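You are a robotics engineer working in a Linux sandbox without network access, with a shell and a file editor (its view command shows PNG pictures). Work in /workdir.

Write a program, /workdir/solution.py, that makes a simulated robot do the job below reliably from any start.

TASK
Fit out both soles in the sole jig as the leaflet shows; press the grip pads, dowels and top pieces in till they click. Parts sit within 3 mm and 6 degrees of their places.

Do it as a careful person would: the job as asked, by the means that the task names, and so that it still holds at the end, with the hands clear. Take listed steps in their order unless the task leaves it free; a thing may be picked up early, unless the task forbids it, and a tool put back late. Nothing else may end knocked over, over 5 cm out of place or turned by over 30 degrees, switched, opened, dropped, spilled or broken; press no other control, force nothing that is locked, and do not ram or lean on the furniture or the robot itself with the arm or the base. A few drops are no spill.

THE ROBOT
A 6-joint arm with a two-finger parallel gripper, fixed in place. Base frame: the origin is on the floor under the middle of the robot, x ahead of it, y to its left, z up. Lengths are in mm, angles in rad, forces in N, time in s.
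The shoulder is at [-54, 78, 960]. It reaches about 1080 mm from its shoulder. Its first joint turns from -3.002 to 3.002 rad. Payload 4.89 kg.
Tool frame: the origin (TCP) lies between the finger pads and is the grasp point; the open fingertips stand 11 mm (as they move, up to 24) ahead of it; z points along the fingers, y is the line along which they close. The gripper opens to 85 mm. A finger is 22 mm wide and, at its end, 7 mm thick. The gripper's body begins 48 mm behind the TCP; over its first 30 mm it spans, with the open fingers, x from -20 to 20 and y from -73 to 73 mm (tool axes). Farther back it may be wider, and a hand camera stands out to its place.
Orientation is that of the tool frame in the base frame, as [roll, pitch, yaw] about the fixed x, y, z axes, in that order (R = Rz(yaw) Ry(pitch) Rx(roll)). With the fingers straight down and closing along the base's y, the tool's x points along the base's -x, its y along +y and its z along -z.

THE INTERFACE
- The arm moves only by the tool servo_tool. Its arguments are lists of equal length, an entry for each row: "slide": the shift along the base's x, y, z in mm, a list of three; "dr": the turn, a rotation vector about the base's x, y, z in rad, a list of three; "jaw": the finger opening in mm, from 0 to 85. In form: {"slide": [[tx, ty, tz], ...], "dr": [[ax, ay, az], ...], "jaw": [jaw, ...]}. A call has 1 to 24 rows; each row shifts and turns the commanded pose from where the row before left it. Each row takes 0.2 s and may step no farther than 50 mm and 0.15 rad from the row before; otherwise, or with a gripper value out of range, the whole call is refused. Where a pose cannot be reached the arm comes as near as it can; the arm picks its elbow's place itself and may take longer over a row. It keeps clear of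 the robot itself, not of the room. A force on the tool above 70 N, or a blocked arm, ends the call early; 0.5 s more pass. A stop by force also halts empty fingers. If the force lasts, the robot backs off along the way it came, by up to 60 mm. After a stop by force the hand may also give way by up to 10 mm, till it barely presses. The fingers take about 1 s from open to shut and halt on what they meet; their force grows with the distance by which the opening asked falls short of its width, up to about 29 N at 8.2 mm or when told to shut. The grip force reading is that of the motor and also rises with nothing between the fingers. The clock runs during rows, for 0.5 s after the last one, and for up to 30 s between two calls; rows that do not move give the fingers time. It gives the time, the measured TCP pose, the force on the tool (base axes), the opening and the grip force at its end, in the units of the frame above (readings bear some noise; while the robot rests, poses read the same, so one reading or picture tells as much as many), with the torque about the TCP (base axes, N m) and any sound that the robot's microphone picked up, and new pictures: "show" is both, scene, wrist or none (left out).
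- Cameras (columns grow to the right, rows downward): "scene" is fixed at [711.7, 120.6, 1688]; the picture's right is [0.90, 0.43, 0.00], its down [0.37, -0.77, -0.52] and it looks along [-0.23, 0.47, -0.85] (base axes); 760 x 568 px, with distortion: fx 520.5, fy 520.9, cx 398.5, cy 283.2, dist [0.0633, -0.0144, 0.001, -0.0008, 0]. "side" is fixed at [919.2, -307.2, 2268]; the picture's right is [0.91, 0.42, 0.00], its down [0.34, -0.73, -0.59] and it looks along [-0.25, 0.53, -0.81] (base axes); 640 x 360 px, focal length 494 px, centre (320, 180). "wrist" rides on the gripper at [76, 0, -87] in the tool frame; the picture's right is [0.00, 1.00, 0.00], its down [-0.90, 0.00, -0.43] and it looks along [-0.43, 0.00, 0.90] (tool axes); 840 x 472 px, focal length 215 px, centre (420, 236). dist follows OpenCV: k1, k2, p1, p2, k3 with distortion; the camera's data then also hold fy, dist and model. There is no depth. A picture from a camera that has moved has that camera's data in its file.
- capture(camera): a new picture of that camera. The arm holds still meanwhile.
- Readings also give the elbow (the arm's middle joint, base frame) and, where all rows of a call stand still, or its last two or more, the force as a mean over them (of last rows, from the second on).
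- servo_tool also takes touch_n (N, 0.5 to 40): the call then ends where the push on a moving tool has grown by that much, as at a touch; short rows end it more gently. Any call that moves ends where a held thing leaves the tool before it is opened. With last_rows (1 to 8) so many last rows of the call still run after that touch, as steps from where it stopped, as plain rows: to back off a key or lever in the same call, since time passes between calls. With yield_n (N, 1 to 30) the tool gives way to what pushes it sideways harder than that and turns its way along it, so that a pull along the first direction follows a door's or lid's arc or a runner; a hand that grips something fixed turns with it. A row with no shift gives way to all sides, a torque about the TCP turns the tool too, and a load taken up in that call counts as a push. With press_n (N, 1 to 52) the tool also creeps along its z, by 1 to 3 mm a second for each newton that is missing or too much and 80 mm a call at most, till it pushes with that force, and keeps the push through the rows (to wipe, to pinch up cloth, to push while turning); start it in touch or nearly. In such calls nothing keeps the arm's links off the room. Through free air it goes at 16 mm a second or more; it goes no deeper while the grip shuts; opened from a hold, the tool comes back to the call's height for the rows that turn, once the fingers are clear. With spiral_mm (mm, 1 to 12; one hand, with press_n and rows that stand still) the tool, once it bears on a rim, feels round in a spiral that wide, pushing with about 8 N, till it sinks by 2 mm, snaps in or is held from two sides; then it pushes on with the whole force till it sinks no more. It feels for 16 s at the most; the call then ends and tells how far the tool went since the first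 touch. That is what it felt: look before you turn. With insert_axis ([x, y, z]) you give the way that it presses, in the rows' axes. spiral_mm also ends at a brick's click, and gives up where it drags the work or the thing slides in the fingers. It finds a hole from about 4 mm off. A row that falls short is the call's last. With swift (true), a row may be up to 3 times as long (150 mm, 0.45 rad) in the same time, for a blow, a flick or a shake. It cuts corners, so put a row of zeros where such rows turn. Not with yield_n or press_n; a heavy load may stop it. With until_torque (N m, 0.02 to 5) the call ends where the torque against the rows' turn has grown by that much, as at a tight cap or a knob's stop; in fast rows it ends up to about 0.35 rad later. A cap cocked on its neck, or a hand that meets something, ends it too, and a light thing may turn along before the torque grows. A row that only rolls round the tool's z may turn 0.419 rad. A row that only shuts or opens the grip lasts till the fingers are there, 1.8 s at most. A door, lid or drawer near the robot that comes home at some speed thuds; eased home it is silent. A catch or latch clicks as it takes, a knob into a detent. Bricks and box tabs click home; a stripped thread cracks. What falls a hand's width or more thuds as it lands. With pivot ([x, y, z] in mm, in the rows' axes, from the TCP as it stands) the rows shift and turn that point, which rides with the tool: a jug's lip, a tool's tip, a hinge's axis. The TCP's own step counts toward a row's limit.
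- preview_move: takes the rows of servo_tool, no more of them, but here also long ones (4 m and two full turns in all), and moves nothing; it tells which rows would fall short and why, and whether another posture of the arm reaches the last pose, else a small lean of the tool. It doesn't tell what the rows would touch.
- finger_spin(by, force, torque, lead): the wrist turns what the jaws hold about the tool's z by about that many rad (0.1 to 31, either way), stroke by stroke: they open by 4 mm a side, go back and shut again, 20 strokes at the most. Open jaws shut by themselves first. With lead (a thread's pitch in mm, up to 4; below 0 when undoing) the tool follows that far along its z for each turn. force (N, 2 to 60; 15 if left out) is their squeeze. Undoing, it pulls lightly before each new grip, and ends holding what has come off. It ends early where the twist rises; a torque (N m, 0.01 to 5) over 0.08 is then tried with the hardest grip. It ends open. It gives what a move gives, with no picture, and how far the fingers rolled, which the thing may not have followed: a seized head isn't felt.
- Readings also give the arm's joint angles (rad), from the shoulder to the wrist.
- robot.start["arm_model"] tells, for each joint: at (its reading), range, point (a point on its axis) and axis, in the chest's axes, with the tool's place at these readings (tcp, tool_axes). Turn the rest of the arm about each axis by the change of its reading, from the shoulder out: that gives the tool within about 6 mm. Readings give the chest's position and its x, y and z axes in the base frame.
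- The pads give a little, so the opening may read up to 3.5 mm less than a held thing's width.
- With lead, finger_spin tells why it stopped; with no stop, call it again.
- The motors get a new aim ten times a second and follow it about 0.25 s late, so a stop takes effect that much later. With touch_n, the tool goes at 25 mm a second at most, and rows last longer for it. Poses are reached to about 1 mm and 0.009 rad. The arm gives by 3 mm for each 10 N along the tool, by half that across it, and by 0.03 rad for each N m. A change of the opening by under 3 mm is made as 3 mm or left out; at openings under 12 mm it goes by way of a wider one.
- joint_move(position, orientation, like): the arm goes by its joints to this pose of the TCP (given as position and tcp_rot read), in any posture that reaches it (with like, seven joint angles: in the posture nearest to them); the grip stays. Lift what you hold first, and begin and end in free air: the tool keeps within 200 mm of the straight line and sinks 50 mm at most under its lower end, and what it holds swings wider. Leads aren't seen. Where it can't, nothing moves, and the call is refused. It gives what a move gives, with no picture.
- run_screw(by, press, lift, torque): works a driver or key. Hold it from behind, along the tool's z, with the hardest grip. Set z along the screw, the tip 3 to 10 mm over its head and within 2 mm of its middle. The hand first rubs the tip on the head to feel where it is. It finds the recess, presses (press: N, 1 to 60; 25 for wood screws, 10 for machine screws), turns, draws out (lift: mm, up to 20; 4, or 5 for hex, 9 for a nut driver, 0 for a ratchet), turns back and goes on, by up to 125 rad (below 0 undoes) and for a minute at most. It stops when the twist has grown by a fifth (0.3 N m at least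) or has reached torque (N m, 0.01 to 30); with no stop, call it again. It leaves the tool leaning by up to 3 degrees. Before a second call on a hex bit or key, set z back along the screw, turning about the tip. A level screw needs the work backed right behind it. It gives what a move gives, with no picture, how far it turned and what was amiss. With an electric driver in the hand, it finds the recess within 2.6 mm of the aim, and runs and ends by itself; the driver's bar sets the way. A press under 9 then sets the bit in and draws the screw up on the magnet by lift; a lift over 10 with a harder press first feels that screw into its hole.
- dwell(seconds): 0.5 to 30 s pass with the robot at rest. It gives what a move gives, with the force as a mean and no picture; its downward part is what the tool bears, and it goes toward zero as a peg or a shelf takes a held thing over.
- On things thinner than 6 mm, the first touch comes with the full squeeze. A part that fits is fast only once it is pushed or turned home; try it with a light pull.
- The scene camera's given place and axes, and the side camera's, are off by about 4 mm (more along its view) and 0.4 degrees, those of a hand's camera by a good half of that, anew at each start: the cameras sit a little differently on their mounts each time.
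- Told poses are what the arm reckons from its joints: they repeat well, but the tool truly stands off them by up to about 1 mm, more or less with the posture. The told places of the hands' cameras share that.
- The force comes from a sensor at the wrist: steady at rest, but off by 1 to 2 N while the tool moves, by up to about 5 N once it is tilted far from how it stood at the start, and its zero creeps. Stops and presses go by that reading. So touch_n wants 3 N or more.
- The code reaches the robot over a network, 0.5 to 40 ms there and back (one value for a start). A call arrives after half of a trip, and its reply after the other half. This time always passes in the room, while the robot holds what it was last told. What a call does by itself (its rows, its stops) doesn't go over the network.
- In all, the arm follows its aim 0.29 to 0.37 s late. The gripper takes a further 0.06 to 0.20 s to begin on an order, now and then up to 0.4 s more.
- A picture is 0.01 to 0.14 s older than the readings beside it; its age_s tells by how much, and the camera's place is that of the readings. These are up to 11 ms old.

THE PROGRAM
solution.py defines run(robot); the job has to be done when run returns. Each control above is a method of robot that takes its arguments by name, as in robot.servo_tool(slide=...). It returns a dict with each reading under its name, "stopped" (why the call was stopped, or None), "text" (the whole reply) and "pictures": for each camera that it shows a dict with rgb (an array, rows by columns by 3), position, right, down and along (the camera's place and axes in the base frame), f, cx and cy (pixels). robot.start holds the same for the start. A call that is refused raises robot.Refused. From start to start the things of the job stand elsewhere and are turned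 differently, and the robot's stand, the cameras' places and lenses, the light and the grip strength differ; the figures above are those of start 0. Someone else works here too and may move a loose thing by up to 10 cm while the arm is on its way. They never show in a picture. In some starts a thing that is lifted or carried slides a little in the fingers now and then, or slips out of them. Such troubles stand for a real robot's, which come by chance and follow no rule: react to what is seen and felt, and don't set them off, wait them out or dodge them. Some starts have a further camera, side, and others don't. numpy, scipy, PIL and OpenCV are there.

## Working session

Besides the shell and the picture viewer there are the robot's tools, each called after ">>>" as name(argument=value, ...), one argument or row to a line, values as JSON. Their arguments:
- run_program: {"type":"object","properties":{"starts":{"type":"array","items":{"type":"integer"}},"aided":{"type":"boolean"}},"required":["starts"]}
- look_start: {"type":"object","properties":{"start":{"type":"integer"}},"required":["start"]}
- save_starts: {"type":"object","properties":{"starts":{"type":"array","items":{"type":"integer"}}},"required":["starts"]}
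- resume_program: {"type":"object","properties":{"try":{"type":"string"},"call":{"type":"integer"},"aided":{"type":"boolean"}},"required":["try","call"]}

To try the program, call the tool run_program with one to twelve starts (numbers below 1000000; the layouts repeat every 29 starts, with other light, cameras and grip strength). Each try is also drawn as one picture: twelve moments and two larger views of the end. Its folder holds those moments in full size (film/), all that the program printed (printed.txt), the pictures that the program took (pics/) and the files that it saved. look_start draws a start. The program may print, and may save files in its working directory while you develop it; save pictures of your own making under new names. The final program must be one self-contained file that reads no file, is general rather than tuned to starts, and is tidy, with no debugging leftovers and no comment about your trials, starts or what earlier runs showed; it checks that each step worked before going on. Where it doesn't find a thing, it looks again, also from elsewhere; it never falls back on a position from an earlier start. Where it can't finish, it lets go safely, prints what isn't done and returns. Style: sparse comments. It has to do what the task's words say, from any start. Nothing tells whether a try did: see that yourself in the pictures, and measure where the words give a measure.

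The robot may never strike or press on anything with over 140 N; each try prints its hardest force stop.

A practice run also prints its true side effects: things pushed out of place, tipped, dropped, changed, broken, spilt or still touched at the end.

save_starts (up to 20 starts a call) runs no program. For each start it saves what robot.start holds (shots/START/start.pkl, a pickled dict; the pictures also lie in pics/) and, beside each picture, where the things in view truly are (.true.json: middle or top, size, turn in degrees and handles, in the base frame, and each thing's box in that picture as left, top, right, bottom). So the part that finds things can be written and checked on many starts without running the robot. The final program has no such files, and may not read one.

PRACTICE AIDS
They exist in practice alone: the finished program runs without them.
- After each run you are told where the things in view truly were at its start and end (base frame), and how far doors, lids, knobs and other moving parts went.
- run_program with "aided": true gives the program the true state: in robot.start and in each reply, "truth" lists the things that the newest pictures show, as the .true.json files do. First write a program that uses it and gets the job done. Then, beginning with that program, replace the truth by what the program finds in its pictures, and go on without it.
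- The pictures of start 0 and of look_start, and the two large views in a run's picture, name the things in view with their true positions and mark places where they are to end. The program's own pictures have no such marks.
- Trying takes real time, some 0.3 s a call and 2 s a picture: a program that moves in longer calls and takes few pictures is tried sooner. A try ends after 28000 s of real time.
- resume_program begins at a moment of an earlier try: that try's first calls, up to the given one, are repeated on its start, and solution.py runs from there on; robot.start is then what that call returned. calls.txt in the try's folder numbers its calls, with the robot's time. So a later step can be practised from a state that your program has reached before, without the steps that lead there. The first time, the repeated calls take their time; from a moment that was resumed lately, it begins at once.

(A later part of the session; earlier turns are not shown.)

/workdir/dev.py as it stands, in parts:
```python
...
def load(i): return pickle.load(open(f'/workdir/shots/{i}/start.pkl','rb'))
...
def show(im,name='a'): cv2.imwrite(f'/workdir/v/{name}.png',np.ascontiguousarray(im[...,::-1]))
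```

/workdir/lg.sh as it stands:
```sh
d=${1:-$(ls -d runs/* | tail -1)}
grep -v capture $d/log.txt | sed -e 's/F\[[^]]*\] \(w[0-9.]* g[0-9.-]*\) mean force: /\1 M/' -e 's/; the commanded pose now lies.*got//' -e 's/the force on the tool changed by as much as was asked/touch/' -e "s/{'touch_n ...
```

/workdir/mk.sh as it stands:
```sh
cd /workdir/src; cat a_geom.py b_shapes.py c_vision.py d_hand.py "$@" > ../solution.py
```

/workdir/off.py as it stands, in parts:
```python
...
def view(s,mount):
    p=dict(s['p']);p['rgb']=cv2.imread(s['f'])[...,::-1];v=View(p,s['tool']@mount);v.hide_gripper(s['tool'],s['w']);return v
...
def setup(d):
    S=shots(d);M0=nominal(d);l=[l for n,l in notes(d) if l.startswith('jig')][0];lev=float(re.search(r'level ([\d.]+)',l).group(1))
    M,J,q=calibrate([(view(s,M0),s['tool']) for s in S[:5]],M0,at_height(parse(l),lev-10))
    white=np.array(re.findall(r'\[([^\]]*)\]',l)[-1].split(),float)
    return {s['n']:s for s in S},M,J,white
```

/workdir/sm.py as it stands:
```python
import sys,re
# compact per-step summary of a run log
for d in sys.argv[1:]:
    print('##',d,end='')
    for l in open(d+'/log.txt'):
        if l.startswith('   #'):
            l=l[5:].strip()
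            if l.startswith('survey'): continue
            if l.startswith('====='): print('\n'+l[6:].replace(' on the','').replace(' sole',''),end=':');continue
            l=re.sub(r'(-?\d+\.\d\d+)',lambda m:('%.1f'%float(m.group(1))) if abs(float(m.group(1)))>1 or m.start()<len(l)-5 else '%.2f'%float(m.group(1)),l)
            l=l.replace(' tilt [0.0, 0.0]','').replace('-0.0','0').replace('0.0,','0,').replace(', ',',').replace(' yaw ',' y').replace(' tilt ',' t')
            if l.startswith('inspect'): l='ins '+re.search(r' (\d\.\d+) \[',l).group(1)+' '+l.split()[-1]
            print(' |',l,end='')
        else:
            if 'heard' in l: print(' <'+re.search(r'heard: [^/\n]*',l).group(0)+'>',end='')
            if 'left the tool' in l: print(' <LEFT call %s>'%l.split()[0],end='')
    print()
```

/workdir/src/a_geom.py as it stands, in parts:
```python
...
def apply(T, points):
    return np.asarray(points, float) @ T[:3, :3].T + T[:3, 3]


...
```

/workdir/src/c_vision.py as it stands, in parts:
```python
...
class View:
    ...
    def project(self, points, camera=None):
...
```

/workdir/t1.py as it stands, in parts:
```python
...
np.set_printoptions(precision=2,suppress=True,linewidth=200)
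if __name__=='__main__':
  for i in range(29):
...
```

```bash
cd /workdir; sh lg.sh runs/011_start2 | awk '/===== grip pad/,/===== dowel/' | cut -c1-200 | head -40; python3 - <<'E'
import pickle,numpy as np
rec,_=pickle.load(open('runs/012_start2/rec.pkl','rb'))
for n in (64,82,306,100):
    name,k,r=rec[n-1];print(n,np.round(k['slide'][:3],1).tolist(),np.round(k['dr'][:3],2).tolist(),r['text'][-200:])
E
```

```text
   # ===== grip pad on the left sole
63 t90.0 9r [134.4, -212.0, 110.0] j85.0  -> [638.9, 419.9, 961.0] w85.2 g0.0 M[-0.28, -0.2, -0.08]
   # survey grip pad [(0.85, [729.0, 554.0]), (0.75, [816.0, 472.0])]
   # survey dowel [(0.49, [781.0, 363.0]), (0.46, [752.0, 388.0]), (0.44, [779.0, 415.0]), (0.4, [806.0, 390.0])]
   # survey dark lift [(0.74, [651.0, 517.0]), (0.72, [661.0, 394.0])]
   # survey pale lift [(0.81, [539.0, 399.0]), (0.8, [726.0, 329.0])]
   # survey tan lift [(0.74, [604.0, 334.0]), (0.71, [716.0, 454.0])]
   # survey top piece [(0.71, [594.0, 457.0]), (0.7, [669.0, 274.0])]
65 t93.1 8r [116.1, 165.5, -110.0] j66.0  -> [754.9, 585.8, 851.8] w66.5 g0.1 M[-0.4, 0.45, 0.57]
   # inspect grip pad 0.81 [732.28, 555.74, 767.21] yaw 136.30 tilt [0.0, 0.0] 0.98 z 767.78
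67 t97.1 16r [-22.9, -30.4, -55.6] j66.0  -> [731.9, 555.8, 796.2] w66.5 g0.0 M[-0.26, -0.01, -0.2]
   # pregrasp [0.15, 0.49, 0.0] yaw 0.05 tilt [0.0, 0.0] 1.0
69 t98.3 3r [-0.0, -0.0, -0.0] j66.0  -> [731.9, 555.8, 796.3] w66.5 g0.0 M[-0.33, -0.09, -0.15]
70 t99.5 3r [0.0, 0.0, -12.8] j66.0 T6} -> [732.1, 555.8, 783.3] F[-0.1, -0.3, 0.2] w66.5 g0.0 
71 t100.6 2r [0.0, 0.0, 0.0] j66.0  -> [732.1, 555.8, 783.4] w66.5 g0.1 M[-0.29, -0.23, 0.4]
72 t102.6 2r [0.0, 0.0, 0.0] j0.0  -> [731.7, 556.0, 783.9] w46.5 g27.6 M[-0.42, -0.29, 1.99]
73 t106.4 16r [-289.0, 106.7, 68.4] j0.0  -> [443.0, 663.1, 851.3] w46.5 g27.9 M[-0.07, 0.0, -0.37]
   # held [0.09, 0.0, -0.31] yaw 0.03 tilt [-0.63, 0.09] 0.96
   # sole [0.39, 0.29, 0.0] yaw 0.11 tilt [0.0, 0.0] 0.99
75 t107.9 4r [-8.3, 85.8, -39.0] j0.0  -> [434.0, 748.7, 813.2] F[-0.9, -0.4, -0.4] w48.5 g29.0 
76 t109.1 3r [0.0, 0.0, -6.0] j0.0  -> [434.3, 748.4, 806.4] w50.0 g28.9 M[-0.13, 0.12, -0.09]
77 t110.1 2r [0.6, -0.1, 0.0] j0.0  -> [435.2, 748.3, 806.6] F[-0.3, -0.1, -0.4] w50.0 g28.9 
   # err [0.15, -0.11, 10.38] yaw 0.08 tilt [0.05, -0.02]
   # preins [-0.29, -0.13, 1.12] yaw -1.07 tilt [0.23, -0.87] 1.0
79 t112.9 9r [0.0, 0.0, -13.0] j0.0 T5} -> [435.4, 748.8, 796.6] F[-0.2, 0.0, 0.9] w50.0 g28.9 stopped in row 9: touch
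80 t113.9 2r [0.0, 0.0, 0.0] j0.0  -> [435.3, 748.8, 796.6] w50.0 g28.9 M[-0.04, 0.17, 0.95]
   # err [0.57, 0.18, 0.38] yaw 0.08 tilt [0.05, -0.02]
81 t116.8 10r [0.0, 0.0, -14.0] j0.0 T25} -> [435.0, 748.5, 795.3] F[-0.6, -0.7, 1.3] w50.0 g29.0 heard: snap / stopped in row 10: touch
   # err [0.26, 0.19, -0.92] yaw 0.08 tilt [-0.35, -0.08]
82 t118.2 2r [0.0, 0.0, 0.0] j66.0  -> [434.8, 748.4, 795.0] w66.0 g0.1 M[-0.11, 0.04, 0.09]
83 t120.0 6r [53.4, 53.6, 55.9] j66.0  -> [488.4, 801.5, 850.9] w65.5 g0.0 M[-0.75, -0.36, 0.81]
   # check 0.78 [-0.23, -0.01, 0.0] yaw 0.17 tilt [0.0, 0.0] 0.98 [0.52, -0.05, 0.44] yaw 0.11 tilt [3.92, -0.2]
   # sole2 [-0.21, -0.32, 0.0] yaw 0.15 tilt [0.0, 0.0] 0.76
   # ===== grip pad on the right sole
85 t123.5 14r [333.1, -306.9, 0.0] j66.0  -> [822.1, 494.2, 850.5] w66.0 g0.0 M[-0.2, -0.15, -0.04]
   # inspect grip pad 0.74 [818.6, 472.81, 767.21] yaw 136.27 tilt [0.0, 0.0] 0.87 z 767.39
87 t127.5 16r [-3.0, -22.4, -55.6] j66.0  -> [819.8, 471.6, 794.7] w66.0 g0.1 M[0.2, 0.3, -0.21]
   # pregrasp [0.31, 0.2, 0.0] yaw 0.17 tilt [0.0, 0.0] 1.0
89 t128.8 3r [0.0, -0.0, -0.0] j66.0  -> [819.8, 471.6, 794.9] w66.0 g0.1 M[-0.16, 0.27, 0.06]
90 t129.8 2r [-1.0, 1.0, 0.0] j66.0  -> [818.9, 472.6, 794.9] F[-0.2, 0.2, 0.1] w66.0 g0.1 
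64 [[0.0, 0.0, 31.0], [-24.7, 16.1, 0.0], [-24.7, 16.1, 0.0]] [[0.0, 0.0, 0.0], [-0.0, 0.0, 0.13], [-0.0, 0.0, 0.13]] st position: [0.0, -0.2, 960.0]
chest axes: [[1.0, -0.0003, 0.0], [0.0003, 1.0, 0.0001], [0.0, -0.0001, 1.0]]
stopped in row 5: the held thing left the tool; the commanded pose is now the measured one
82 [[0.0, 0.0, 30.5], [0.0, 0.0, 30.5], [-24.7, 16.3, 0.0]] [[0.0, 0.0, 0.0], [0.0, 0.0, 0.0], [-0.01, 0.03, 0.13]] t position: [-0.1, -0.1, 960.0]
chest axes: [[1.0, 0.0001, 0.0001], [-0.0001, 1.0, 0.0], [-0.0001, 0.0, 1.0]]
stopped in row 5: the held thing left the tool; the commanded pose is now the measured one
306 [[0.0, 0.0, 42.0], [-41.6, 14.0, -0.0], [-41.6, 14.0, -0.0]] [[0.0, 0.0, 0.0], [0.0, -0.0, -0.0], [0.0, -0.0, -0.0]] t position: [-0.1, -0.1, 960.0]
chest axes: [[1.0, 0.0001, 0.0001], [-0.0001, 1.0, 0.0], [-0.0001, 0.0, 1.0]]
stopped in row 6: the held thing left the tool; the commanded pose is now the measured one
100 [[0.0, 0.0, 30.1], [0.0, 0.0, 30.1], [-20.5, 13.3, 0.0]] [[0.0, 0.0, 0.0], [0.0, 0.0, 0.0], [0.02, 0.01, -0.13]] .566, 0.161]
elbow: [265.0, 295.2, 1188.2]
joints allow a turn about the tool's z of: [2.793, -3.142]
chest position: [0.0, -0.1, 960.0]
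chest axes: [[1.0, 0.0, 0.0], [0.0, 1.0, 0.0], [0.0, 0.0, 1.0]]
```

```bash
cd /workdir; cat > solution.py <<'E'
import numpy as np
def run(robot):
    def s(rows,**k):
        r=robot.servo_tool(slide=[x[:3] for x in rows],dr=[x[3:] for x in rows],jaw=[0]*len(rows),show='none',**k)
        print(r['time_s'],r['position'],r['gripper_width'],r['stopped'])
        return r
    s([[0,0,4,0,0,0]]*2+[[0,0,8,0,0,0]]*3)
    s([[-24.7,16.1,0,0,0,.13]]*6)
    s([[24.7,-16.1,0,0,0,-.13]]*6)
E
```

```text
(no output)
```

>>> resume_program(
  try="012_start2",
  call=63,
)

```text
start 2: the program ran to its end; ended at 98 s after 3 calls; force stops 0; side effects: none; picture: runs/013_start2/film.png
truly, at the start (base frame, mm): left sole middle [214.0, 827.0, 767.0], turned 41.0 degrees; dark heel lift middle [660.0, 395.0, 763.0], turned 46.0 degrees; pale heel lift middle [537.0, 399.0, 763.0], turned 46.0 degrees; tan heel lift middle [717.0, 454.0, 763.0], turned 46.0 degrees; right sole middle [136.0, 916.0, 767.0], turned 41.0 degrees; dark heel lift middle [651.0, 518.0, 763.0], turned 46.0 degrees; pale heel lift middle [727.0, 331.0, 763.0], turned 46.0 degrees; tan heel lift middle [604.0, 335.0, 763.0], turned 46.0 degrees; heel dowel middle [757.0, 390.0, 763.0], turned -44.0 degrees; heel dowel middle [783.0, 417.0, 763.0], turned -44.0 degrees; rubber top piece middle [670.0, 272.0, 764.0], turned 46.0 degrees; grip pad middle [732.0, 556.0, 760.0], turned -44.0 degrees; heel dowel middle [784.0, 363.0, 763.0], turned -44.0 degrees; heel dowel middle [810.0, 391.0, 763.0], turned -44.0 degrees; rubber top piece middle [594.0, 458.0, 764.0], turned 46.0 degrees; grip pad middle [819.0, 473.0, 760.0], turned -44.0 degrees
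truly, at the end (base frame, mm): left sole middle [396.0, 710.0, 767.0], turned 45.0 degrees; dark heel lift middle [660.0, 395.0, 763.0], turned 46.0 degrees; pale heel lift middle [537.0, 399.0, 763.0], turned 46.0 degrees; tan heel lift middle [717.0, 454.0, 763.0], turned 46.0 degrees; right sole middle [490.0, 615.0, 767.0], turned 45.0 degrees; dark heel lift middle [651.0, 518.0, 763.0], turned 46.0 degrees; pale heel lift middle [727.0, 331.0, 763.0], turned 46.0 degrees; tan heel lift middle [604.0, 335.0, 763.0], turned 46.0 degrees; heel dowel middle [757.0, 390.0, 763.0], turned -44.0 degrees; heel dowel middle [783.0, 417.0, 763.0], turned -44.0 degrees; rubber top piece middle [670.0, 272.0, 764.0], turned 46.0 degrees; grip pad middle [733.0, 556.0, 760.0], turned -45.0 degrees; heel dowel middle [784.0, 363.0, 763.0], turned -44.0 degrees; heel dowel middle [810.0, 391.0, 763.0], turned -44.0 degrees; rubber top piece middle [594.0, 458.0, 764.0], turned 46.0 degrees; grip pad middle [819.0, 473.0, 760.0], turned -44.0 degrees
95.0 [731.7, 555.6, 815.6] 30.5 stopped in row 5: the held thing left the tool; the commanded pose is now the measured one
95.6 [724.8, 560.0, 815.0] 0.0 stopped in row 1: the held thing left the tool; the commanded pose is now the measured one
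98.2 [848.0, 478.3, 814.7] 0.0 None
```

```bash
cd /workdir; sh mk.sh log.py e_job.py
```

```text
(no output)
```

>>> run_program(
  starts=[5,6,7,8,9,10],
)

```text
start 5: the program ran to its end; ended at 367 s after 262 calls; force stops 0; side effects: none; picture: runs/014_start5/film.png
truly, at the start (base frame, mm): left sole middle [266.0, 807.0, 767.0], turned 37.0 degrees; dark heel lift middle [644.0, 446.0, 763.0], turned 38.0 degrees; pale heel lift middle [522.0, 468.0, 763.0], turned 38.0 degrees; tan heel lift middle [708.0, 496.0, 763.0], turned 38.0 degrees; right sole middle [195.0, 901.0, 767.0], turned 37.0 degrees; dark heel lift middle [652.0, 569.0, 763.0], turned 38.0 degrees; pale heel lift middle [700.0, 373.0, 763.0], turned 38.0 degrees; tan heel lift middle [579.0, 395.0, 763.0], turned 38.0 degrees; heel dowel middle [738.0, 427.0, 763.0], turned -52.0 degrees; heel dowel middle [768.0, 450.0, 763.0], turned -52.0 degrees; rubber top piece middle [635.0, 323.0, 764.0], turned 38.0 degrees; grip pad middle [738.0, 595.0, 760.0], turned -52.0 degrees; heel dowel middle [761.0, 396.0, 763.0], turned -52.0 degrees; heel dowel middle [791.0, 420.0, 763.0], turned -52.0 degrees; rubber top piece middle [587.0, 518.0, 764.0], turned 38.0 degrees; grip pad middle [812.0, 500.0, 760.0], turned -52.0 degrees
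truly, at the end (base frame, mm): left sole middle [433.0, 746.0, 767.0], turned 45.0 degrees; dark heel lift middle [644.0, 446.0, 763.0], turned 38.0 degrees; pale heel lift middle [522.0, 468.0, 763.0], turned 38.0 degrees; tan heel lift middle [708.0, 496.0, 763.0], turned 38.0 degrees; right sole middle [526.0, 652.0, 767.0], turned 45.0 degrees; dark heel lift middle [652.0, 569.0, 763.0], turned 38.0 degrees; pale heel lift middle [700.0, 373.0, 763.0], turned 38.0 degrees; tan heel lift middle [579.0, 395.0, 763.0], turned 38.0 degrees; heel dowel middle [379.0, 691.0, 779.0], turned -53.0 degrees; heel dowel middle [471.0, 598.0, 779.0], turned 128.0 degrees; rubber top piece middle [635.0, 323.0, 764.0], turned 38.0 degrees; grip pad middle [566.0, 691.0, 772.0], turned 45.0 degrees; heel dowel middle [360.0, 673.0, 779.0], turned -52.0 degrees; heel dowel middle [348.0, 567.0, 755.0], turned -52.0 degrees; rubber top piece middle [587.0, 518.0, 764.0], turned 38.0 degrees; grip pad middle [472.0, 785.0, 772.0], turned 44.0 degrees
dowel on the right sole: it lies askew in the fingers; trying again
Stopped: it was not found. Not done: dowel on the right sole; dark lift on the left sole; dark lift on the right sole; pale lift on the left sole; pale lift on the right sole; tan lift on the left sole; tan lift on the right sole; top piece on the left sole; top piece on the right sole

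start 6: the program ran to its end; ended at 466 s after 336 calls; force stops 0; side effects: none; picture: runs/014_start6/film.png
truly, at the start (base frame, mm): left sole middle [133.0, 818.0, 767.0], turned 57.0 degrees; dark heel lift middle [571.0, 375.0, 763.0], turned 49.0 degrees; pale heel lift middle [448.0, 373.0, 763.0], turned 49.0 degrees; tan heel lift middle [624.0, 436.0, 763.0], turned 49.0 degrees; right sole middle [34.0, 882.0, 767.0], turned 57.0 degrees; dark heel lift middle [555.0, 497.0, 763.0], turned 49.0 degrees; pale heel lift middle [640.0, 314.0, 763.0], turned 49.0 degrees; tan heel lift middle [517.0, 313.0, 763.0], turned 49.0 degrees; heel dowel middle [667.0, 374.0, 763.0], turned -41.0 degrees; heel dowel middle [692.0, 403.0, 763.0], turned -41.0 degrees; rubber top piece middle [587.0, 252.0, 764.0], turned 49.0 degrees; grip pad middle [634.0, 539.0, 760.0], turned -41.0 degrees; heel dowel middle [696.0, 349.0, 763.0], turned -41.0 degrees; heel dowel middle [721.0, 378.0, 763.0], turned -41.0 degrees; rubber top piece middle [501.0, 435.0, 764.0], turned 49.0 degrees; grip pad middle [725.0, 461.0, 760.0], turned -41.0 degrees
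truly, at the end (base frame, mm): left sole middle [325.0, 709.0, 767.0], turned 45.0 degrees; dark heel lift middle [354.0, 553.0, 775.0], turned 45.0 degrees; pale heel lift middle [262.0, 643.0, 781.0], turned 45.0 degrees; tan heel lift middle [353.0, 553.0, 787.0], turned 45.0 degrees; right sole middle [419.0, 616.0, 767.0], turned 45.0 degrees; dark heel lift middle [262.0, 644.0, 775.0], turned 45.0 degrees; pale heel lift middle [355.0, 553.0, 781.0], turned 45.0 degrees; tan heel lift middle [263.0, 644.0, 787.0], turned 45.0 degrees; rubber top piece middle [354.0, 553.0, 795.0], turned 45.0 degrees; grip pad middle [364.0, 749.0, 772.0], turned 46.0 degrees; rubber top piece middle [262.0, 644.0, 795.0], turned 45.0 degrees; grip pad middle [459.0, 654.0, 772.0], turned 45.0 degrees; leaflet middle [559.0, 864.0, 873.0], turned -43.0 degrees; heel parts board middle [599.0, 407.0, 750.0], turned -41.0 degrees
pale lift on the right sole: a move was stopped; trying again

start 7: the program ran to its end; ended at 442 s after 321 calls; force stops 0; side effects: none; picture: runs/014_start7/film.png
truly, at the start (base frame, mm): left sole middle [110.0, 893.0, 767.0], turned 53.0 degrees; dark heel lift middle [472.0, 433.0, 763.0], turned 45.0 degrees; pale heel lift middle [349.0, 441.0, 763.0], turned 45.0 degrees; tan heel lift middle [530.0, 491.0, 763.0], turned 45.0 degrees; right sole middle [16.0, 964.0, 767.0], turned 53.0 degrees; dark heel lift middle [465.0, 556.0, 763.0], turned 45.0 degrees; pale heel lift middle [537.0, 368.0, 763.0], turned 45.0 degrees; tan heel lift middle [414.0, 375.0, 763.0], turned 45.0 degrees; heel dowel middle [568.0, 426.0, 763.0], turned -45.0 degrees; heel dowel middle [595.0, 453.0, 763.0], turned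 -45.0 degrees; rubber top piece middle [479.0, 310.0, 764.0], turned 45.0 degrees; grip pad middle [547.0, 593.0, 760.0], turned -45.0 degrees; heel dowel middle [595.0, 399.0, 763.0], turned -45.0 degrees; heel dowel middle [622.0, 426.0, 763.0], turned -45.0 degrees; rubber top piece middle [407.0, 499.0, 764.0], turned 45.0 degrees; grip pad middle [632.0, 508.0, 760.0], turned -45.0 degrees
truly, at the end (base frame, mm): left sole middle [255.0, 779.0, 767.0], turned 45.0 degrees; dark heel lift middle [283.0, 622.0, 775.0], turned 45.0 degrees; pale heel lift middle [191.0, 715.0, 781.0], turned 45.0 degrees; tan heel lift middle [192.0, 714.0, 787.0], turned 45.0 degrees; right sole middle [348.0, 686.0, 767.0], turned 45.0 degrees; dark heel lift middle [192.0, 715.0, 775.0], turned 45.0 degrees; pale heel lift middle [284.0, 623.0, 781.0], turned 45.0 degrees; tan heel lift middle [284.0, 622.0, 787.0], turned 45.0 degrees; rubber top piece middle [192.0, 715.0, 795.0], turned 45.0 degrees; grip pad middle [294.0, 819.0, 772.0], turned 45.0 degrees; rubber top piece middle [283.0, 623.0, 795.0], turned 45.0 degrees; grip pad middle [388.0, 725.0, 772.0], turned 45.0 degrees; heel parts board middle [502.0, 463.0, 750.0], turned -45.0 degrees; leaflet middle [484.0, 1006.0, 873.0], turned -44.0 degrees; sole rest middle [62.0, 926.0, 751.0], turned -37.0 degrees

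start 8: the program ran to its end; ended at 454 s after 335 calls; force stops 0; side effects: none; picture: runs/014_start8/film.png
truly, at the start (base frame, mm): left sole middle [292.0, 784.0, 767.0], turned 61.0 degrees; dark heel lift middle [680.0, 359.0, 763.0], turned 50.0 degrees; pale heel lift middle [557.0, 355.0, 763.0], turned 50.0 degrees; tan heel lift middle [733.0, 422.0, 763.0], turned 50.0 degrees; right sole middle [188.0, 841.0, 767.0], turned 61.0 degrees; dark heel lift middle [662.0, 481.0, 763.0], turned 50.0 degrees; pale heel lift middle [751.0, 300.0, 763.0], turned 50.0 degrees; tan heel lift middle [628.0, 296.0, 763.0], turned 50.0 degrees; heel dowel middle [777.0, 361.0, 763.0], turned -40.0 degrees; heel dowel middle [801.0, 390.0, 763.0], turned -40.0 degrees; rubber top piece middle [699.0, 237.0, 764.0], turned 50.0 degrees; grip pad middle [740.0, 525.0, 760.0], turned -40.0 degrees; heel dowel middle [806.0, 337.0, 763.0], turned -40.0 degrees; heel dowel middle [830.0, 366.0, 763.0], turned -40.0 degrees; rubber top piece middle [610.0, 418.0, 764.0], turned 50.0 degrees; grip pad middle [832.0, 448.0, 760.0], turned -40.0 degrees
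truly, at the end (base frame, mm): left sole middle [432.0, 674.0, 767.0], turned 45.0 degrees; dark heel lift middle [462.0, 517.0, 775.0], turned 45.0 degrees; pale heel lift middle [369.0, 609.0, 781.0], turned 44.0 degrees; tan heel lift middle [461.0, 518.0, 787.0], turned 45.0 degrees; right sole middle [526.0, 581.0, 767.0], turned 45.0 degrees; dark heel lift middle [369.0, 608.0, 775.0], turned 45.0 degrees; pale heel lift middle [462.0, 517.0, 781.0], turned 46.0 degrees; tan heel lift middle [369.0, 609.0, 787.0], turned 44.0 degrees; rubber top piece middle [461.0, 517.0, 795.0], turned 45.0 degrees; grip pad middle [565.0, 619.0, 772.0], turned 46.0 degrees; rubber top piece middle [369.0, 609.0, 795.0], turned 45.0 degrees; grip pad middle [471.0, 713.0, 772.0], turned 45.0 degrees; heel parts board middle [707.0, 392.0, 750.0], turned -40.0 degrees; leaflet middle [601.0, 899.0, 873.0], turned -46.0 degrees; sole rest middle [239.0, 810.0, 751.0], turned -29.0 degrees
dark lift on the left sole: a move was stopped; trying again

start 9: the program ran to its end; ended at 517 s after 368 calls; force stops 0; side effects: none; picture: runs/014_start9/film.png
truly, at the start (base frame, mm): left sole middle [232.0, 845.0, 767.0], turned 63.0 degrees; dark heel lift middle [585.0, 366.0, 763.0], turned 51.0 degrees; pale heel lift middle [462.0, 360.0, 763.0], turned 51.0 degrees; tan heel lift middle [637.0, 430.0, 763.0], turned 51.0 degrees; right sole middle [127.0, 898.0, 767.0], turned 63.0 degrees; dark heel lift middle [565.0, 488.0, 763.0], turned 51.0 degrees; pale heel lift middle [657.0, 308.0, 763.0], turned 51.0 degrees; tan heel lift middle [534.0, 302.0, 763.0], turned 51.0 degrees; heel dowel middle [682.0, 369.0, 763.0], turned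 -39.0 degrees; heel dowel middle [706.0, 399.0, 763.0], turned -39.0 degrees; rubber top piece middle [605.0, 244.0, 764.0], turned 51.0 degrees; grip pad middle [643.0, 533.0, 760.0], turned -39.0 degrees; heel dowel middle [711.0, 345.0, 763.0], turned -39.0 degrees; heel dowel middle [735.0, 375.0, 763.0], turned -39.0 degrees; rubber top piece middle [514.0, 424.0, 764.0], turned 51.0 degrees; grip pad middle [736.0, 457.0, 760.0], turned -39.0 degrees
truly, at the end (base frame, mm): left sole middle [361.0, 673.0, 767.0], turned 45.0 degrees; dark heel lift middle [392.0, 518.0, 775.0], turned 45.0 degrees; pale heel lift middle [298.0, 609.0, 781.0], turned 45.0 degrees; tan heel lift middle [392.0, 517.0, 787.0], turned 45.0 degrees; right sole middle [457.0, 582.0, 767.0], turned 45.0 degrees; dark heel lift middle [297.0, 609.0, 775.0], turned 44.0 degrees; pale heel lift middle [392.0, 518.0, 781.0], turned 45.0 degrees; tan heel lift middle [297.0, 608.0, 787.0], turned 45.0 degrees; rubber top piece middle [297.0, 609.0, 795.0], turned 45.0 degrees; grip pad middle [496.0, 621.0, 772.0], turned 46.0 degrees; rubber top piece middle [392.0, 518.0, 795.0], turned 45.0 degrees; grip pad middle [400.0, 713.0, 772.0], turned 45.0 degrees; heel parts board middle [612.0, 399.0, 750.0], turned -39.0 degrees; leaflet middle [673.0, 818.0, 873.0], turned -46.0 degrees
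dark lift on the left sole: it is not on its seat; trying again

start 10: the program ran to its end; ended at 415 s after 305 calls; force stops 0; side effects: none; picture: runs/014_start10/film.png
truly, at the start (base frame, mm): left sole middle [253.0, 817.0, 767.0], turned 49.0 degrees; dark heel lift middle [587.0, 358.0, 763.0], turned 49.0 degrees; pale heel lift middle [464.0, 356.0, 763.0], turned 49.0 degrees; tan heel lift middle [641.0, 420.0, 763.0], turned 49.0 degrees; right sole middle [164.0, 894.0, 767.0], turned 49.0 degrees; dark heel lift middle [571.0, 480.0, 763.0], turned 49.0 degrees; pale heel lift middle [657.0, 298.0, 763.0], turned 49.0 degrees; tan heel lift middle [534.0, 296.0, 763.0], turned 49.0 degrees; heel dowel middle [684.0, 358.0, 763.0], turned -41.0 degrees; heel dowel middle [708.0, 387.0, 763.0], turned -41.0 degrees; rubber top piece middle [603.0, 236.0, 764.0], turned 49.0 degrees; grip pad middle [650.0, 523.0, 760.0], turned -41.0 degrees; heel dowel middle [712.0, 334.0, 763.0], turned -41.0 degrees; heel dowel middle [737.0, 362.0, 763.0], turned -41.0 degrees; rubber top piece middle [517.0, 418.0, 764.0], turned 49.0 degrees; grip pad middle [741.0, 445.0, 760.0], turned -41.0 degrees
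truly, at the end (base frame, mm): left sole middle [361.0, 674.0, 767.0], turned 45.0 degrees; dark heel lift middle [389.0, 518.0, 775.0], turned 45.0 degrees; pale heel lift middle [299.0, 609.0, 781.0], turned 45.0 degrees; tan heel lift middle [390.0, 518.0, 787.0], turned 44.0 degrees; right sole middle [455.0, 581.0, 767.0], turned 45.0 degrees; dark heel lift middle [299.0, 609.0, 775.0], turned 45.0 degrees; pale heel lift middle [390.0, 518.0, 781.0], turned 45.0 degrees; tan heel lift middle [298.0, 608.0, 787.0], turned 45.0 degrees; rubber top piece middle [298.0, 609.0, 795.0], turned 45.0 degrees; grip pad middle [495.0, 619.0, 772.0], turned 45.0 degrees; rubber top piece middle [390.0, 518.0, 795.0], turned 45.0 degrees; grip pad middle [400.0, 714.0, 772.0], turned 46.0 degrees; heel parts board middle [615.0, 390.0, 750.0], turned -41.0 degrees; leaflet middle [685.0, 811.0, 873.0], turned -51.0 degrees; sole rest middle [207.0, 854.0, 751.0], turned -41.0 degrees
```

```bash
cd /workdir; sh lg.sh runs/014_start5 | awk '/===== dowel on the right/{c++} c==2' | cut -c1-210 | head -42
```

```text
   # ===== dowel on the right sole
182 t275.6 11r [149.6, -197.4, 110.0] j85.0  -> [675.0, 454.7, 961.1] w85.2 g0.1 M[0.28, -0.16, 0.75]
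   # survey dowel [(0.26, [881.0, 401.0]), (0.25, [821.0, 341.0]), (0.25, [845.0, 365.0]), (0.25, [871.0, 391.0])]
   # survey dark lift [(0.76, [653.0, 567.0]), (0.72, [643.0, 444.0])]
   # survey pale lift [(0.83, [523.0, 467.0]), (0.75, [698.0, 372.0])]
   # survey tan lift [(0.72, [708.0, 494.0]), (0.68, [578.0, 394.0])]
   # survey top piece [(0.79, [635.0, 324.0]), (0.77, [588.0, 517.0])]
184 t278.1 5r [63.5, 64.1, -0.5] j85.0  -> [738.1, 519.3, 960.0] w85.2 g0.0 M[-0.19, 0.13, 1.29]
   # survey dowel [(0.25, [893.0, 415.0]), (0.25, [917.0, 438.0]), (0.24, [959.0, 481.0]), (0.24, [948.0, 469.0])]
   # survey dark lift [(0.71, [651.0, 568.0]), (0.5, [644.0, 446.0])]
   # survey pale lift [(0.84, [699.0, 373.0]), (0.46, [541.0, 483.0])]
   # survey tan lift [(0.75, [709.0, 496.0]), (0.31, [579.0, 396.0])]
   # survey top piece [(0.78, [589.0, 518.0]), (0.18, [649.0, 331.0])]
186 t282.7 16r [-507.0, 346.8, 0.6] j85.0  -> [231.6, 866.4, 959.7] w85.2 g0.0 M[-0.38, -0.1, 1.39]
   # survey dowel [(0.33, [27.0, 1045.0]), (0.29, [33.0, 1034.0]), (0.28, [50.0, 1112.0]), (0.26, [55.0, 1101.0])]
   # survey dark lift [(0.12, [234.0, 1063.0]), (0.11, [427.0, 868.0])]
   # survey pale lift [(0.11, [234.0, 1063.0]), (0.11, [429.0, 868.0])]
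   # survey tan lift [(0.13, [234.0, 1063.0]), (0.12, [427.0, 868.0])]
   # survey top piece [(0.16, [232.0, 1058.0]), (0.12, [422.0, 868.0])]
188 t285.9 9r [-152.4, 42.9, -109.1] j24.0  -> [79.1, 908.9, 851.0] w24.3 g0.2 M[0.33, 0.61, 0.63]
   # inspect dowel 0.42 [18.92, 1042.65, 777.6] yaw 45.00 tilt [0.0, 0.0] 0.44
190 t291.2 22r [567.5, -482.0, 109.6] j85.0  -> [647.0, 426.7, 960.5] w85.2 g0.1 M[0.12, -0.15, 0.58]
   # hunt [(0.28, [-11.0, -507.0]), (0.26, [27.0, -507.0]), (0.26, [-60.0, -507.0]), (0.26, [8.0, -507.0]), (0.24, [-28.0, -507.0]), (0.23, [-171.0, -508.0])]
192 t294.4 10r [230.2, -48.2, -94.9] j85.0  -> [876.0, 377.9, 865.8] w85.2 g0.1 M[0.5, -0.21, 0.5]
194 t296.0 4r [-55.4, 7.6, -0.2] j85.0  -> [821.1, 386.0, 865.2] w85.2 g0.0 M[-0.37, 0.01, 0.11]
196 t297.6 4r [63.1, -64.1, 0.4] j85.0  -> [884.1, 321.5, 865.6] w85.2 g0.1 M[0.32, -0.16, 0.8]
   # examine dowel [0.23, 0.28, 0.22] [843.77 332.57 784.74] [856.24, 344.65, 776.01] yaw 74.45 tilt [40.3, 40.73] 0.28 in jig [  17.95 -517.25   13.41]
198 t299.4 4r [-7.0, 71.0, 0.0] j85.0  -> [877.2, 393.0, 865.7] w85.2 g0.1 M[-0.2, 0.03, 1.01]
200 t300.8 3r [-29.6, 19.5, -0.1] j85.0  -> [847.9, 412.9, 865.9] w85.2 g0.0 M[0.25, 0.23, -0.16]
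202 t302.4 4r [50.4, -69.3, -0.3] j85.0  -> [898.0, 342.6, 865.2] w85.2 g0.0 M[-0.5, -0.26, 1.08]
   # examine dowel [0.23, 0.25, 0.27] [883.72 367.45 744.6 ] [894.79, 380.25, 742.09] yaw 46.43 tilt [40.46, 39.99] 0.28 in jig [  70.39 -519.34  -20.51]
204 t304.2 4r [-55.3, 1.4, 0.4] j85.0  -> [842.9, 344.2, 866.2] w85.2 g0.1 M[-0.35, -0.16, -0.27]
206 t305.8 4r [-56.8, 6.8, -0.6] j85.0  -> [785.9, 351.5, 865.5] w85.2 g0.0 M[-0.14, 0.0, 0.36]
208 t307.5 5r [63.8, -64.1, 0.1] j85.0  -> [849.9, 287.4, 865.7] w85.2 g0.0 M[-0.19, 0.11, 0.72]
   # examine dowel [0.22, 0.28, 0.24] [828.83 312.84 744.6 ] [838.03, 323.62, 740.45] yaw 41.43 tilt [40.95, 40.06] 0.37 in jig [  -9.8  -519.25  -22.15]
210 t312.1 18r [-422.5, 358.7, 94.9] j85.0  -> [427.7, 646.2, 960.0] w85.2 g0.0 M[-0.49, 0.41, 0.7]
   # hunt [(0.15, [45.0, -137.0]), (0.13, [-122.0, -68.0]), (0.13, [-115.0, 51.0]), (0.13, [-122.0, 66.0]), (0.13, [-115.0, 83.0]), (0.13, [55.0, 148.0])]
212 t315.1 9r [-219.5, 219.1, 0.6] j85.0  -> [207.8, 864.8, 960.8] w85.2 g0.0 M[-0.46, -0.28, 1.28]
   # hunt [(0.47, [-71.0, 609.0]), (0.41, [-71.0, 592.0]), (0.32, [-74.0, 576.0]), (0.18, [-92.0, 577.0]), (0.17, [-12.0, 572.0]), (0.15, [45.0, 173.0])]
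214 t318.2 9r [-159.2, 41.1, -95.2] j85.0  -> [48.9, 906.2, 866.2] w85.2 g0.2 M[-0.07, 0.05, 0.66]
216 t319.8 4r [-45.4, -0.8, -0.6] j85.0  -> [3.2, 905.9, 865.1] w85.2 g0.0 M[-0.17, -0.15, 0.74]
218 t321.3 4r [50.7, 1.4, 0.5] j85.0  -> [54.6, 906.5, 865.7] w85.2 g0.1 M[-0.21, -0.03, 0.53]
```

```bash
cd /workdir; python3 sm.py runs/014_start6 runs/014_start8 runs/014_start9 | grep -E "TROUBLE|##" | cut -c1-1100
```

```text
## runs/014_start6 | jig [372.3,662.4,762.4] y44.9 1.0 level 772.4 mount [-0.6  0.7 -5.2] [-1.3 -4.0  1.2] [181.8 193.7 194.1]
pale lift right: | ins 0.9 1.0 | pregrasp [0.2,-0.2,0.0] y-0.1 1.0 | hold [ 0.2 -0.4   0.14] <LEFT call 240> | TROUBLE a move was stopped | hunt [(0.8,[-42.0,-435.0]),(0.1,[0,-435.0]),(0.1,[63.0,-155.0]),(0.1,[69.0,-436.0]),(0.1,[-30,-394.0]),(0.1,[-23.0,-472.0])] | examine pale lift [0.8,0.7,0.8] [644.9 327.1 764.8] [645.0,326.5,766.8] y43.0 t[-0.6,0.3] 1.0 in jig [ -43.9 -430.4    4.4] | plan (np.float64(0.9),'[2.2,0,16.0] y-180.0 t[11.4,0]',56,16) | hold [0.2 0.7 0.18] | held [-0.3,0.5,0.0] y-0.1 0.95 | loose [-0.1,0.5,-0.3] y-0.1 t[0,-1.1] 0.96 | err [0.1,-0.5,19.5] y0.1 t[0,-0.1] | err [0.7,-0.4,0.7] y0.1 t[-0.2,0.1] | check 0.9 [0.8,-0.4,0.4] y0.0 0.91
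## runs/014_start8 | jig [478.4,626.8,762.1] y45.0 1.0 level 772.1 mount [-0.8 -1.4  -5.6] [-1.3  0.8  0.4] [172.9 177.3 176.7]
dark lift left: | ins 0.8 0.99 | pregrasp [-0.1,-0.3,0.0] y-0.1 0.99 | hold [ 0.1 -0.2 -0.3] <LEFT call 182> | TROUBLE a move was stopped | hunt [(0.8,[-46.0,-338.0]),(0.7,[14.0,-150.0]),(0.1,[111.0,49.0]),(0.1,[-1.0,-331.0]),(0.1,[113.0,-235.0]),(0.1,[60,-147.0])] | examine dark lift [0.7,0.5,0.7] [597.6 531.7 752.0] [598.1,531.0,751.6] y49.7 t[7.4,-7.2] 1.0 in jig [  17.0 -152.4   -10.6] | plan (np.float64(1.0),'[0,0,12.6] y90.0 t[0,0]',63,16) | hold [-0.5  0.8 -0.8] | held [0.7,0.5,0.0] y-0.6 0.88 | loose [0.7,-0.1,-0.8] y0.0 t[-1.0,0.1] 0.95 | err [-0.5,-0.2,24.5] y-0.1 t[-0.4,0.07] | err [0.2,-0.1,1.2] y-0.1 t[-0.2,0.07] | check 0.7 [-0.1,-0.8,-0.3] y0.2 0.85
## runs/014_start9 | jig [408.3,627.9,762.9] y45.1 1.0 level 772.9 mount [0.9  1.2 1.2] [1.0 2.2 1.0] [178.7 182.6  175.0]
dark lift left: | ins 0.8 0.98 | pregrasp [-0.6,0.2,0.0] y0 1.0 | hold [-0.6 -0.1 -0.1] | held [0.1,0.3,0] y0 0.91 | loose [-0.1,0.3,0.1] y0 t[-0.1,0] 0.91 | err [0.5,0.2,25.1] y-0.1 t[-0.1,0.11] | err [0.5,0.1,22.7] y-0.1 t[-0.1,0.11] | held [0,0,0.0] y0 t[0,0.0] 0.92 | loose [-0.1,0,0.0] y-0.1 t[-0.4,0.0] 0.94 | err [-0.3,-0.3,24.6] y-0.1 t[-0.1,0.11] | err [0,-0.3,23.0] y-0.1 t[-0.1,0.11] | err [1.1,1.6,12.6] y0 t[-0.1,0.4] | check 0.7 [-0.2,1.1,13.7] y0.3 0.53 | TROUBLE it is not on its seat | hunt [(0.6,[-88.0,66.0]),(0.1,[107.0,211.0]),(0.1,[110,-82.0]),(0.1,[-61.0,100.0]),(0.1,[-130,59.0]),(0.1,[-61.0,33.0])] | examine dark lift [0.4,0.3,0.5] [291.7 611.2 800.6] [297.9,612.4,796.8] y44.3 t[10.5,11.9] 0.8 in jig [-88.9   67.2  33.9] | hold [ 0.2 -0.4 -0.7] | held [0.3,-0.3,0.0] y0.1 t[0,0] 0.95 | loose [0.3,-0.2,-0.1] y0.0 t[-0.6,0.2] 0.97 | err [-0.1,0,24.4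] y-0.2 t[0,-0.2] | err [0.2,-0.1,0.1] y-0.2 t[0,-0.2] | check 0.7 [0.4,-0.1,0.1] y-0.3 0.78
```

```bash
cd /workdir; sh lg.sh runs/014_start5 | awk '/===== dowel on the right/{c++} c==1' | cut -c1-250 | head -42; sh lg.sh runs/014_start9 | awk '/===== dark lift on the left/{c++} /TROUBLE/{exit} c==1' | cut -c1-250 | tail -26
```

```text
   # ===== dowel on the right sole
136 t205.6 13r [423.5, -253.6, -0.7] j24.0  -> [838.6, 471.5, 849.6] w24.9 g0.1 M[-0.17, -0.32, 0.96]
   # inspect dowel 0.47 [790.41, 419.77, 777.6] yaw 45.00 tilt [0.0, 0.0] 1.0
138 t207.4 5r [-48.2, -51.7, -25.1] j24.0  -> [790.7, 419.2, 824.4] w24.9 g0.2 M[-0.1, -0.12, 0.21]
   # pregrasp [0.06, -0.32, 0.0] yaw 0.00 tilt [0.0, 0.0] 1.0
140 t208.6 2r [-0.2, 0.5, 0.1] j24.0  -> [790.5, 420.5, 825.3] F[-0.2, -0.1, 0.7] w24.9 g0.0 
141 t209.7 2r [-0.1, -0.6, -0.7] j24.0  -> [790.6, 419.3, 824.4] F[-0.5, -0.3, 0.7] w24.9 g0.0 
142 t211.8 7r [0.0, 0.0, -33.9] j24.0 T5} -> [790.3, 419.5, 790.9] F[0.2, -0.1, 0.9] w24.9 g0.1 
143 t212.8 1r [0.0, 0.0, 0.0] j24.0  -> [790.3, 419.6, 791.0] w24.9 g0.1 M[0.18, -0.19, 0.82]
144 t214.5 2r [0.0, 0.0, 0.0] j0.0  -> [790.3, 419.5, 791.0] w8.1 g40.6 M[0.18, -0.16, 0.86]
   # hold [ 0.27 -0.11 -0.52]
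145 t217.8 13r [-320.6, 177.9, 54.0] j0.0  -> [469.6, 597.8, 844.5] w8.1 g40.6 M[-0.19, 0.11, 0.62]
   # held [-0.37, 0.02, -0.0] yaw -0.00 tilt [-0.0, 0.0] 0.34
147 t219.0 2r [3.7, 3.4, -32.6] j0.0  -> [474.0, 601.3, 814.2] F[-0.2, -0.2, 5.7] w8.1 g40.5 
148 t220.2 2r [-0.7, -0.1, -1.8] j0.0  -> [473.7, 601.8, 814.1] F[0.2, -0.3, 9.2] w8.1 g40.9 
149 t221.3 2r [-0.5, -0.5, -1.7] j0.0  -> [473.1, 601.9, 814.1] F[0.2, 0.1, 11.1] w8.1 g40.1 
150 t222.4 2r [0.0, -0.6, -1.7] j0.0  -> [473.4, 601.1, 814.1] F[0.1, -0.5, 14.7] w8.1 g40.9 
   # err [0.03, -0.12, 12.14] yaw 0.02 tilt [-0.46, 0.11]
151 t223.7 9r [0.0, 0.0, -13.0] j0.0 T5} -> [473.5, 601.0, 814.3] F[-0.2, 0.7, 2.6] w8.1 g40.7 stopped in row 4: touch
152 t224.7 1r [0.0, 0.0, 0.0] j0.0  -> [472.3, 600.1, 814.3] w8.1 g40.3 M[0.16, 0.5, 2.79]
   # err [-1.44, -0.07, 12.33] yaw 0.02 tilt [-0.57, 0.23]
153 t226.2 4r [-1.9, -1.7, 30.0] j0.0  -> [470.1, 598.1, 843.4] w8.1 g40.7 M[-0.19, -0.43, 0.03]
   # held [0.75, -0.94, 0.0] yaw 0.00 tilt [0.0, -0.0] 0.39
   # TROUBLE it lies askew in the fingers
155 t228.4 7r [-123.1, -31.2, -12.8] j0.0  -> [346.9, 566.8, 830.7] w8.1 g40.6 M[0.05, 0.16, 0.51]
156 t232.3 24r [0.0, 0.0, -80.0] j0.0 T4} -> [347.1, 566.8, 782.7] F[0.0, 0.1, 1.2] w8.1 g41.3 stopped in row 17: touch
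157 t233.6 2r [0.0, 0.0, 0.0] j16.1  -> [347.1, 566.8, 782.7] w16.8 g0.1 M[-0.07, -0.09, 0.69]
158 t234.6 1r [0.0, 0.0, 25.0] j16.1  -> [347.4, 567.2, 807.1] F[-0.5, -0.1, 0.1] w16.8 g0.1 
159 t236.7 7r [-8.1, -9.2, 153.5] j85.0  -> [339.0, 558.0, 961.4] w85.2 g0.0 M[0.27, 0.01, 0.3]
   # hunt [(0.16, [-81.0, -138.0]), (0.16, [-81.0, 131.0]), (0.13, [-190.0, -1.0]), (0.13, [-121.0, -70.0]), (0.13, [-121.0, 68.0]), (0.12, [-117.0, -51.0])]
161 t241.1 16r [478.9, -56.3, -110.8] j24.0  -> [818.9, 501.5, 850.6] w23.7 g0.2 M[0.36, 0.05, 0.35]
   # inspect dowel 0.41 [767.27, 449.84, 777.6] yaw 45.00 tilt [0.0, 0.0] 1.0
163 t246.8 24r [-51.6, -51.7, 0.0] j24.0  -> [766.4, 449.0, 850.6] F[0.5, 0.2, 0.9] w23.7 g0.1 
164 t248.1 3r [0.0, 0.0, -26.1] j24.0  -> [765.2, 449.2, 824.3] w23.7 g0.1 M[0.17, 0.07, 0.43]
   # pregrasp [0.69, -0.1, 0.0] yaw 0.00 tilt [0.0, 0.0] 1.0
166 t249.3 2r [1.7, 0.5, 0.1] j24.0  -> [767.5, 449.8, 824.6] F[-0.5, 0.1, 0.6] w23.7 g0.1 
167 t251.4 7r [-0.0, -0.0, -34.1] j24.0 T5} -> [767.5, 449.5, 789.8] F[0.0, 0.1, 0.6] w23.7 g0.1 
168 t252.3 1r [0.0, 0.0, 0.0] j24.0  -> [767.6, 449.5, 790.1] w23.7 g0.1 M[-0.21, 0.05, 0.71]
169 t254.1 2r [0.0, 0.0, 0.0] j0.0  -> [767.5, 449.5, 790.1] w8.1 g41.4 M[-0.23, 0.02, 0.77]
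   # hold [-0.08  0.4   0.38]
170 t259.6 24r [-286.4, 142.8, 55.5] j0.0  -> [480.7, 591.5, 846.6] F[-0.3, -0.3, 0.6] w8.1 g40.6 
171 t260.9 3r [-11.5, 5.7, -1.5] j0.0  -> [469.4, 597.3, 844.8] w8.1 g40.9 M[0.06, 0.23, 0.86]
198 t292.3 8r [0.0, 0.0, -39.3] j72.0 T5} -> [570.3, 493.7, 781.0] F[-0.3, 0.3, 0.3] w72.4 g0.0 
199 t293.2 1r [0.0, 0.0, 0.0] j72.0  -> [570.3, 493.7, 781.2] w72.4 g0.2 M[-0.31, 0.23, 0.38]
200 t294.6 2r [0.0, 0.0, 0.0] j0.0  -> [570.3, 493.7, 781.3] w56.9 g33.2 M[-0.29, 0.25, 0.48]
   # hold [-0.58 -0.05 -0.15]
201 t297.3 10r [-268.2, 120.9, 42.0] j0.0  -> [302.0, 614.1, 823.2] w56.9 g32.2 M[-0.68, 0.06, -0.1]
   # held [0.05, 0.28, -0.0] yaw -0.02 tilt [0.0, 0.0] 0.91
   # loose [-0.06, 0.29, 0.13] yaw -0.03 tilt [-0.14, -0.02] 0.91
203 t298.4 2r [0.3, 0.2, -4.9] j0.0  -> [302.4, 614.8, 818.4] F[-0.4, 0.2, 0.2] w56.9 g32.4 
   # err [0.46, 0.22, 25.09] yaw -0.05 tilt [-0.12, 0.11]
204 t299.9 19r [0.0, 0.0, -28.0] j0.0 T5} -> [302.6, 614.7, 816.0] F[-0.5, 0.4, 0.8] w56.9 g32.5 stopped in row 5: touch
205 t300.8 1r [0.0, 0.0, 0.0] j0.0  -> [302.5, 614.7, 816.0] w56.9 g33.3 M[-0.53, 0.27, 0.69]
   # err [0.46, 0.08, 22.69] yaw -0.05 tilt [-0.12, 0.11]
206 t302.2 4r [-0.2, -0.4, 7.3] j0.0  -> [302.5, 614.6, 823.7] w56.9 g32.9 M[-0.6, 0.1, -0.07]
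   # held [-0.03, 0.02, 0.0] yaw -0.04 tilt [-0.0, 0.0] 0.92
   # loose [-0.13, 0.02, 0.03] yaw -0.06 tilt [-0.38, 0.03] 0.94
208 t303.3 2r [-0.2, -0.3, -5.4] j0.0  -> [302.3, 613.9, 817.9] F[-0.6, 0.3, -0.1] w56.9 g33.0 
   # err [-0.28, -0.33, 24.59] yaw -0.09 tilt [-0.12, 0.11]
209 t304.8 19r [0.0, 0.0, -28.0] j0.0 T5} -> [302.6, 614.2, 816.3] F[-0.3, 0.4, 1.1] w56.9 g33.3 stopped in row 5: touch
210 t305.7 1r [0.0, 0.0, 0.0] j0.0  -> [302.5, 614.1, 816.3] w56.9 g33.4 M[-0.29, 0.19, 1.01]
   # err [0.0, -0.33, 22.99] yaw -0.09 tilt [-0.12, 0.11]
211 t311.0 24r [0.0, 0.0, 0.0] j0.0 {'press_n': 12, 'spiral_mm': 5, 'insert_axis': [0, 0, -1]} -> [301.8, 616.3, 805.9] w56.9 g33.4 M[-0.58, -0.26, 7.38] / the tool went since the first touch: [-0.7, 1.8, -10.0] / stopped in row 24: it sank and bears
   # err [1.05, 1.65, 12.58] yaw -0.04 tilt [-0.12, 0.4]
212 t312.5 2r [0.0, 0.0, 0.0] j70.9  -> [301.8, 616.2, 805.9] w70.9 g0.0 M[-0.48, 0.38, 0.03]
213 t313.3 1r [-0.2, 0.1, 25.0] j70.9  -> [301.8, 615.6, 830.5] F[-0.4, 0.1, -0.2] w70.9 g0.0 
214 t315.0 5r [47.7, 46.5, 20.4] j70.9  -> [349.2, 662.1, 851.1] w70.9 g0.1 M[-0.37, 0.52, 0.07]
   # check 0.69 [-0.16, 1.14, 13.73] yaw 0.28 tilt [0.0, 0.0] 0.53
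```

```bash
cd /workdir; cat t1.py | head -20; cat > q.py <<'E'
from off import *
import sys
def crop(S,M,n,P,half=60,k=4):
    v=view(S[n],M);c=v.project(np.array([P]))[0].round().astype(int)-half
    im=cv2.warpAffine(v.image,np.array([[k,0,-k*c[0]],[0,k,-k*c[1]]],float),(2*half*k,2*half*k),flags=cv2.INTER_CUBIC)
    im=np.clip(im*1.3,0,255).astype(np.uint8).copy();cv2.putText(im,str(n),(5,20),0,.6,(255,255,0),2);return im
def held(d,ns,half=60,k=3,z=25):
    S,M,J,w=setup(d)
    return np.hstack([crop(S,M,n,apply(S[n]['tool'],(0,0,z)),half,k) for n in ns])
if __name__=='__main__':
    a=held('runs/014_start5',[146,154,172],40,5);b=held('runs/014_start9',[202,207],100,3)
    show(np.vstack([a,b]))
E
python3 q.py
```

```text
import time
exec(''.join(open(f'src/{n}.py').read() for n in['a_geom','b_shapes','c_vision']))
from dev import load,pk,show
import json
np.set_printoptions(precision=2,suppress=True,linewidth=200)
if __name__=='__main__':
  for i in range(29):
    s=load(i);o=[]
    for c in['scene','side','wrist']:
        t=time.time();sc,T=spot_jig(View(s['pictures'][c]));o.append(f'{sc:.2f} {T[:2,3].round()} {np.degrees(yaw_of(T)):.0f}')
    print(i,*o,round(time.time()-t,1),sep=' | ')
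```

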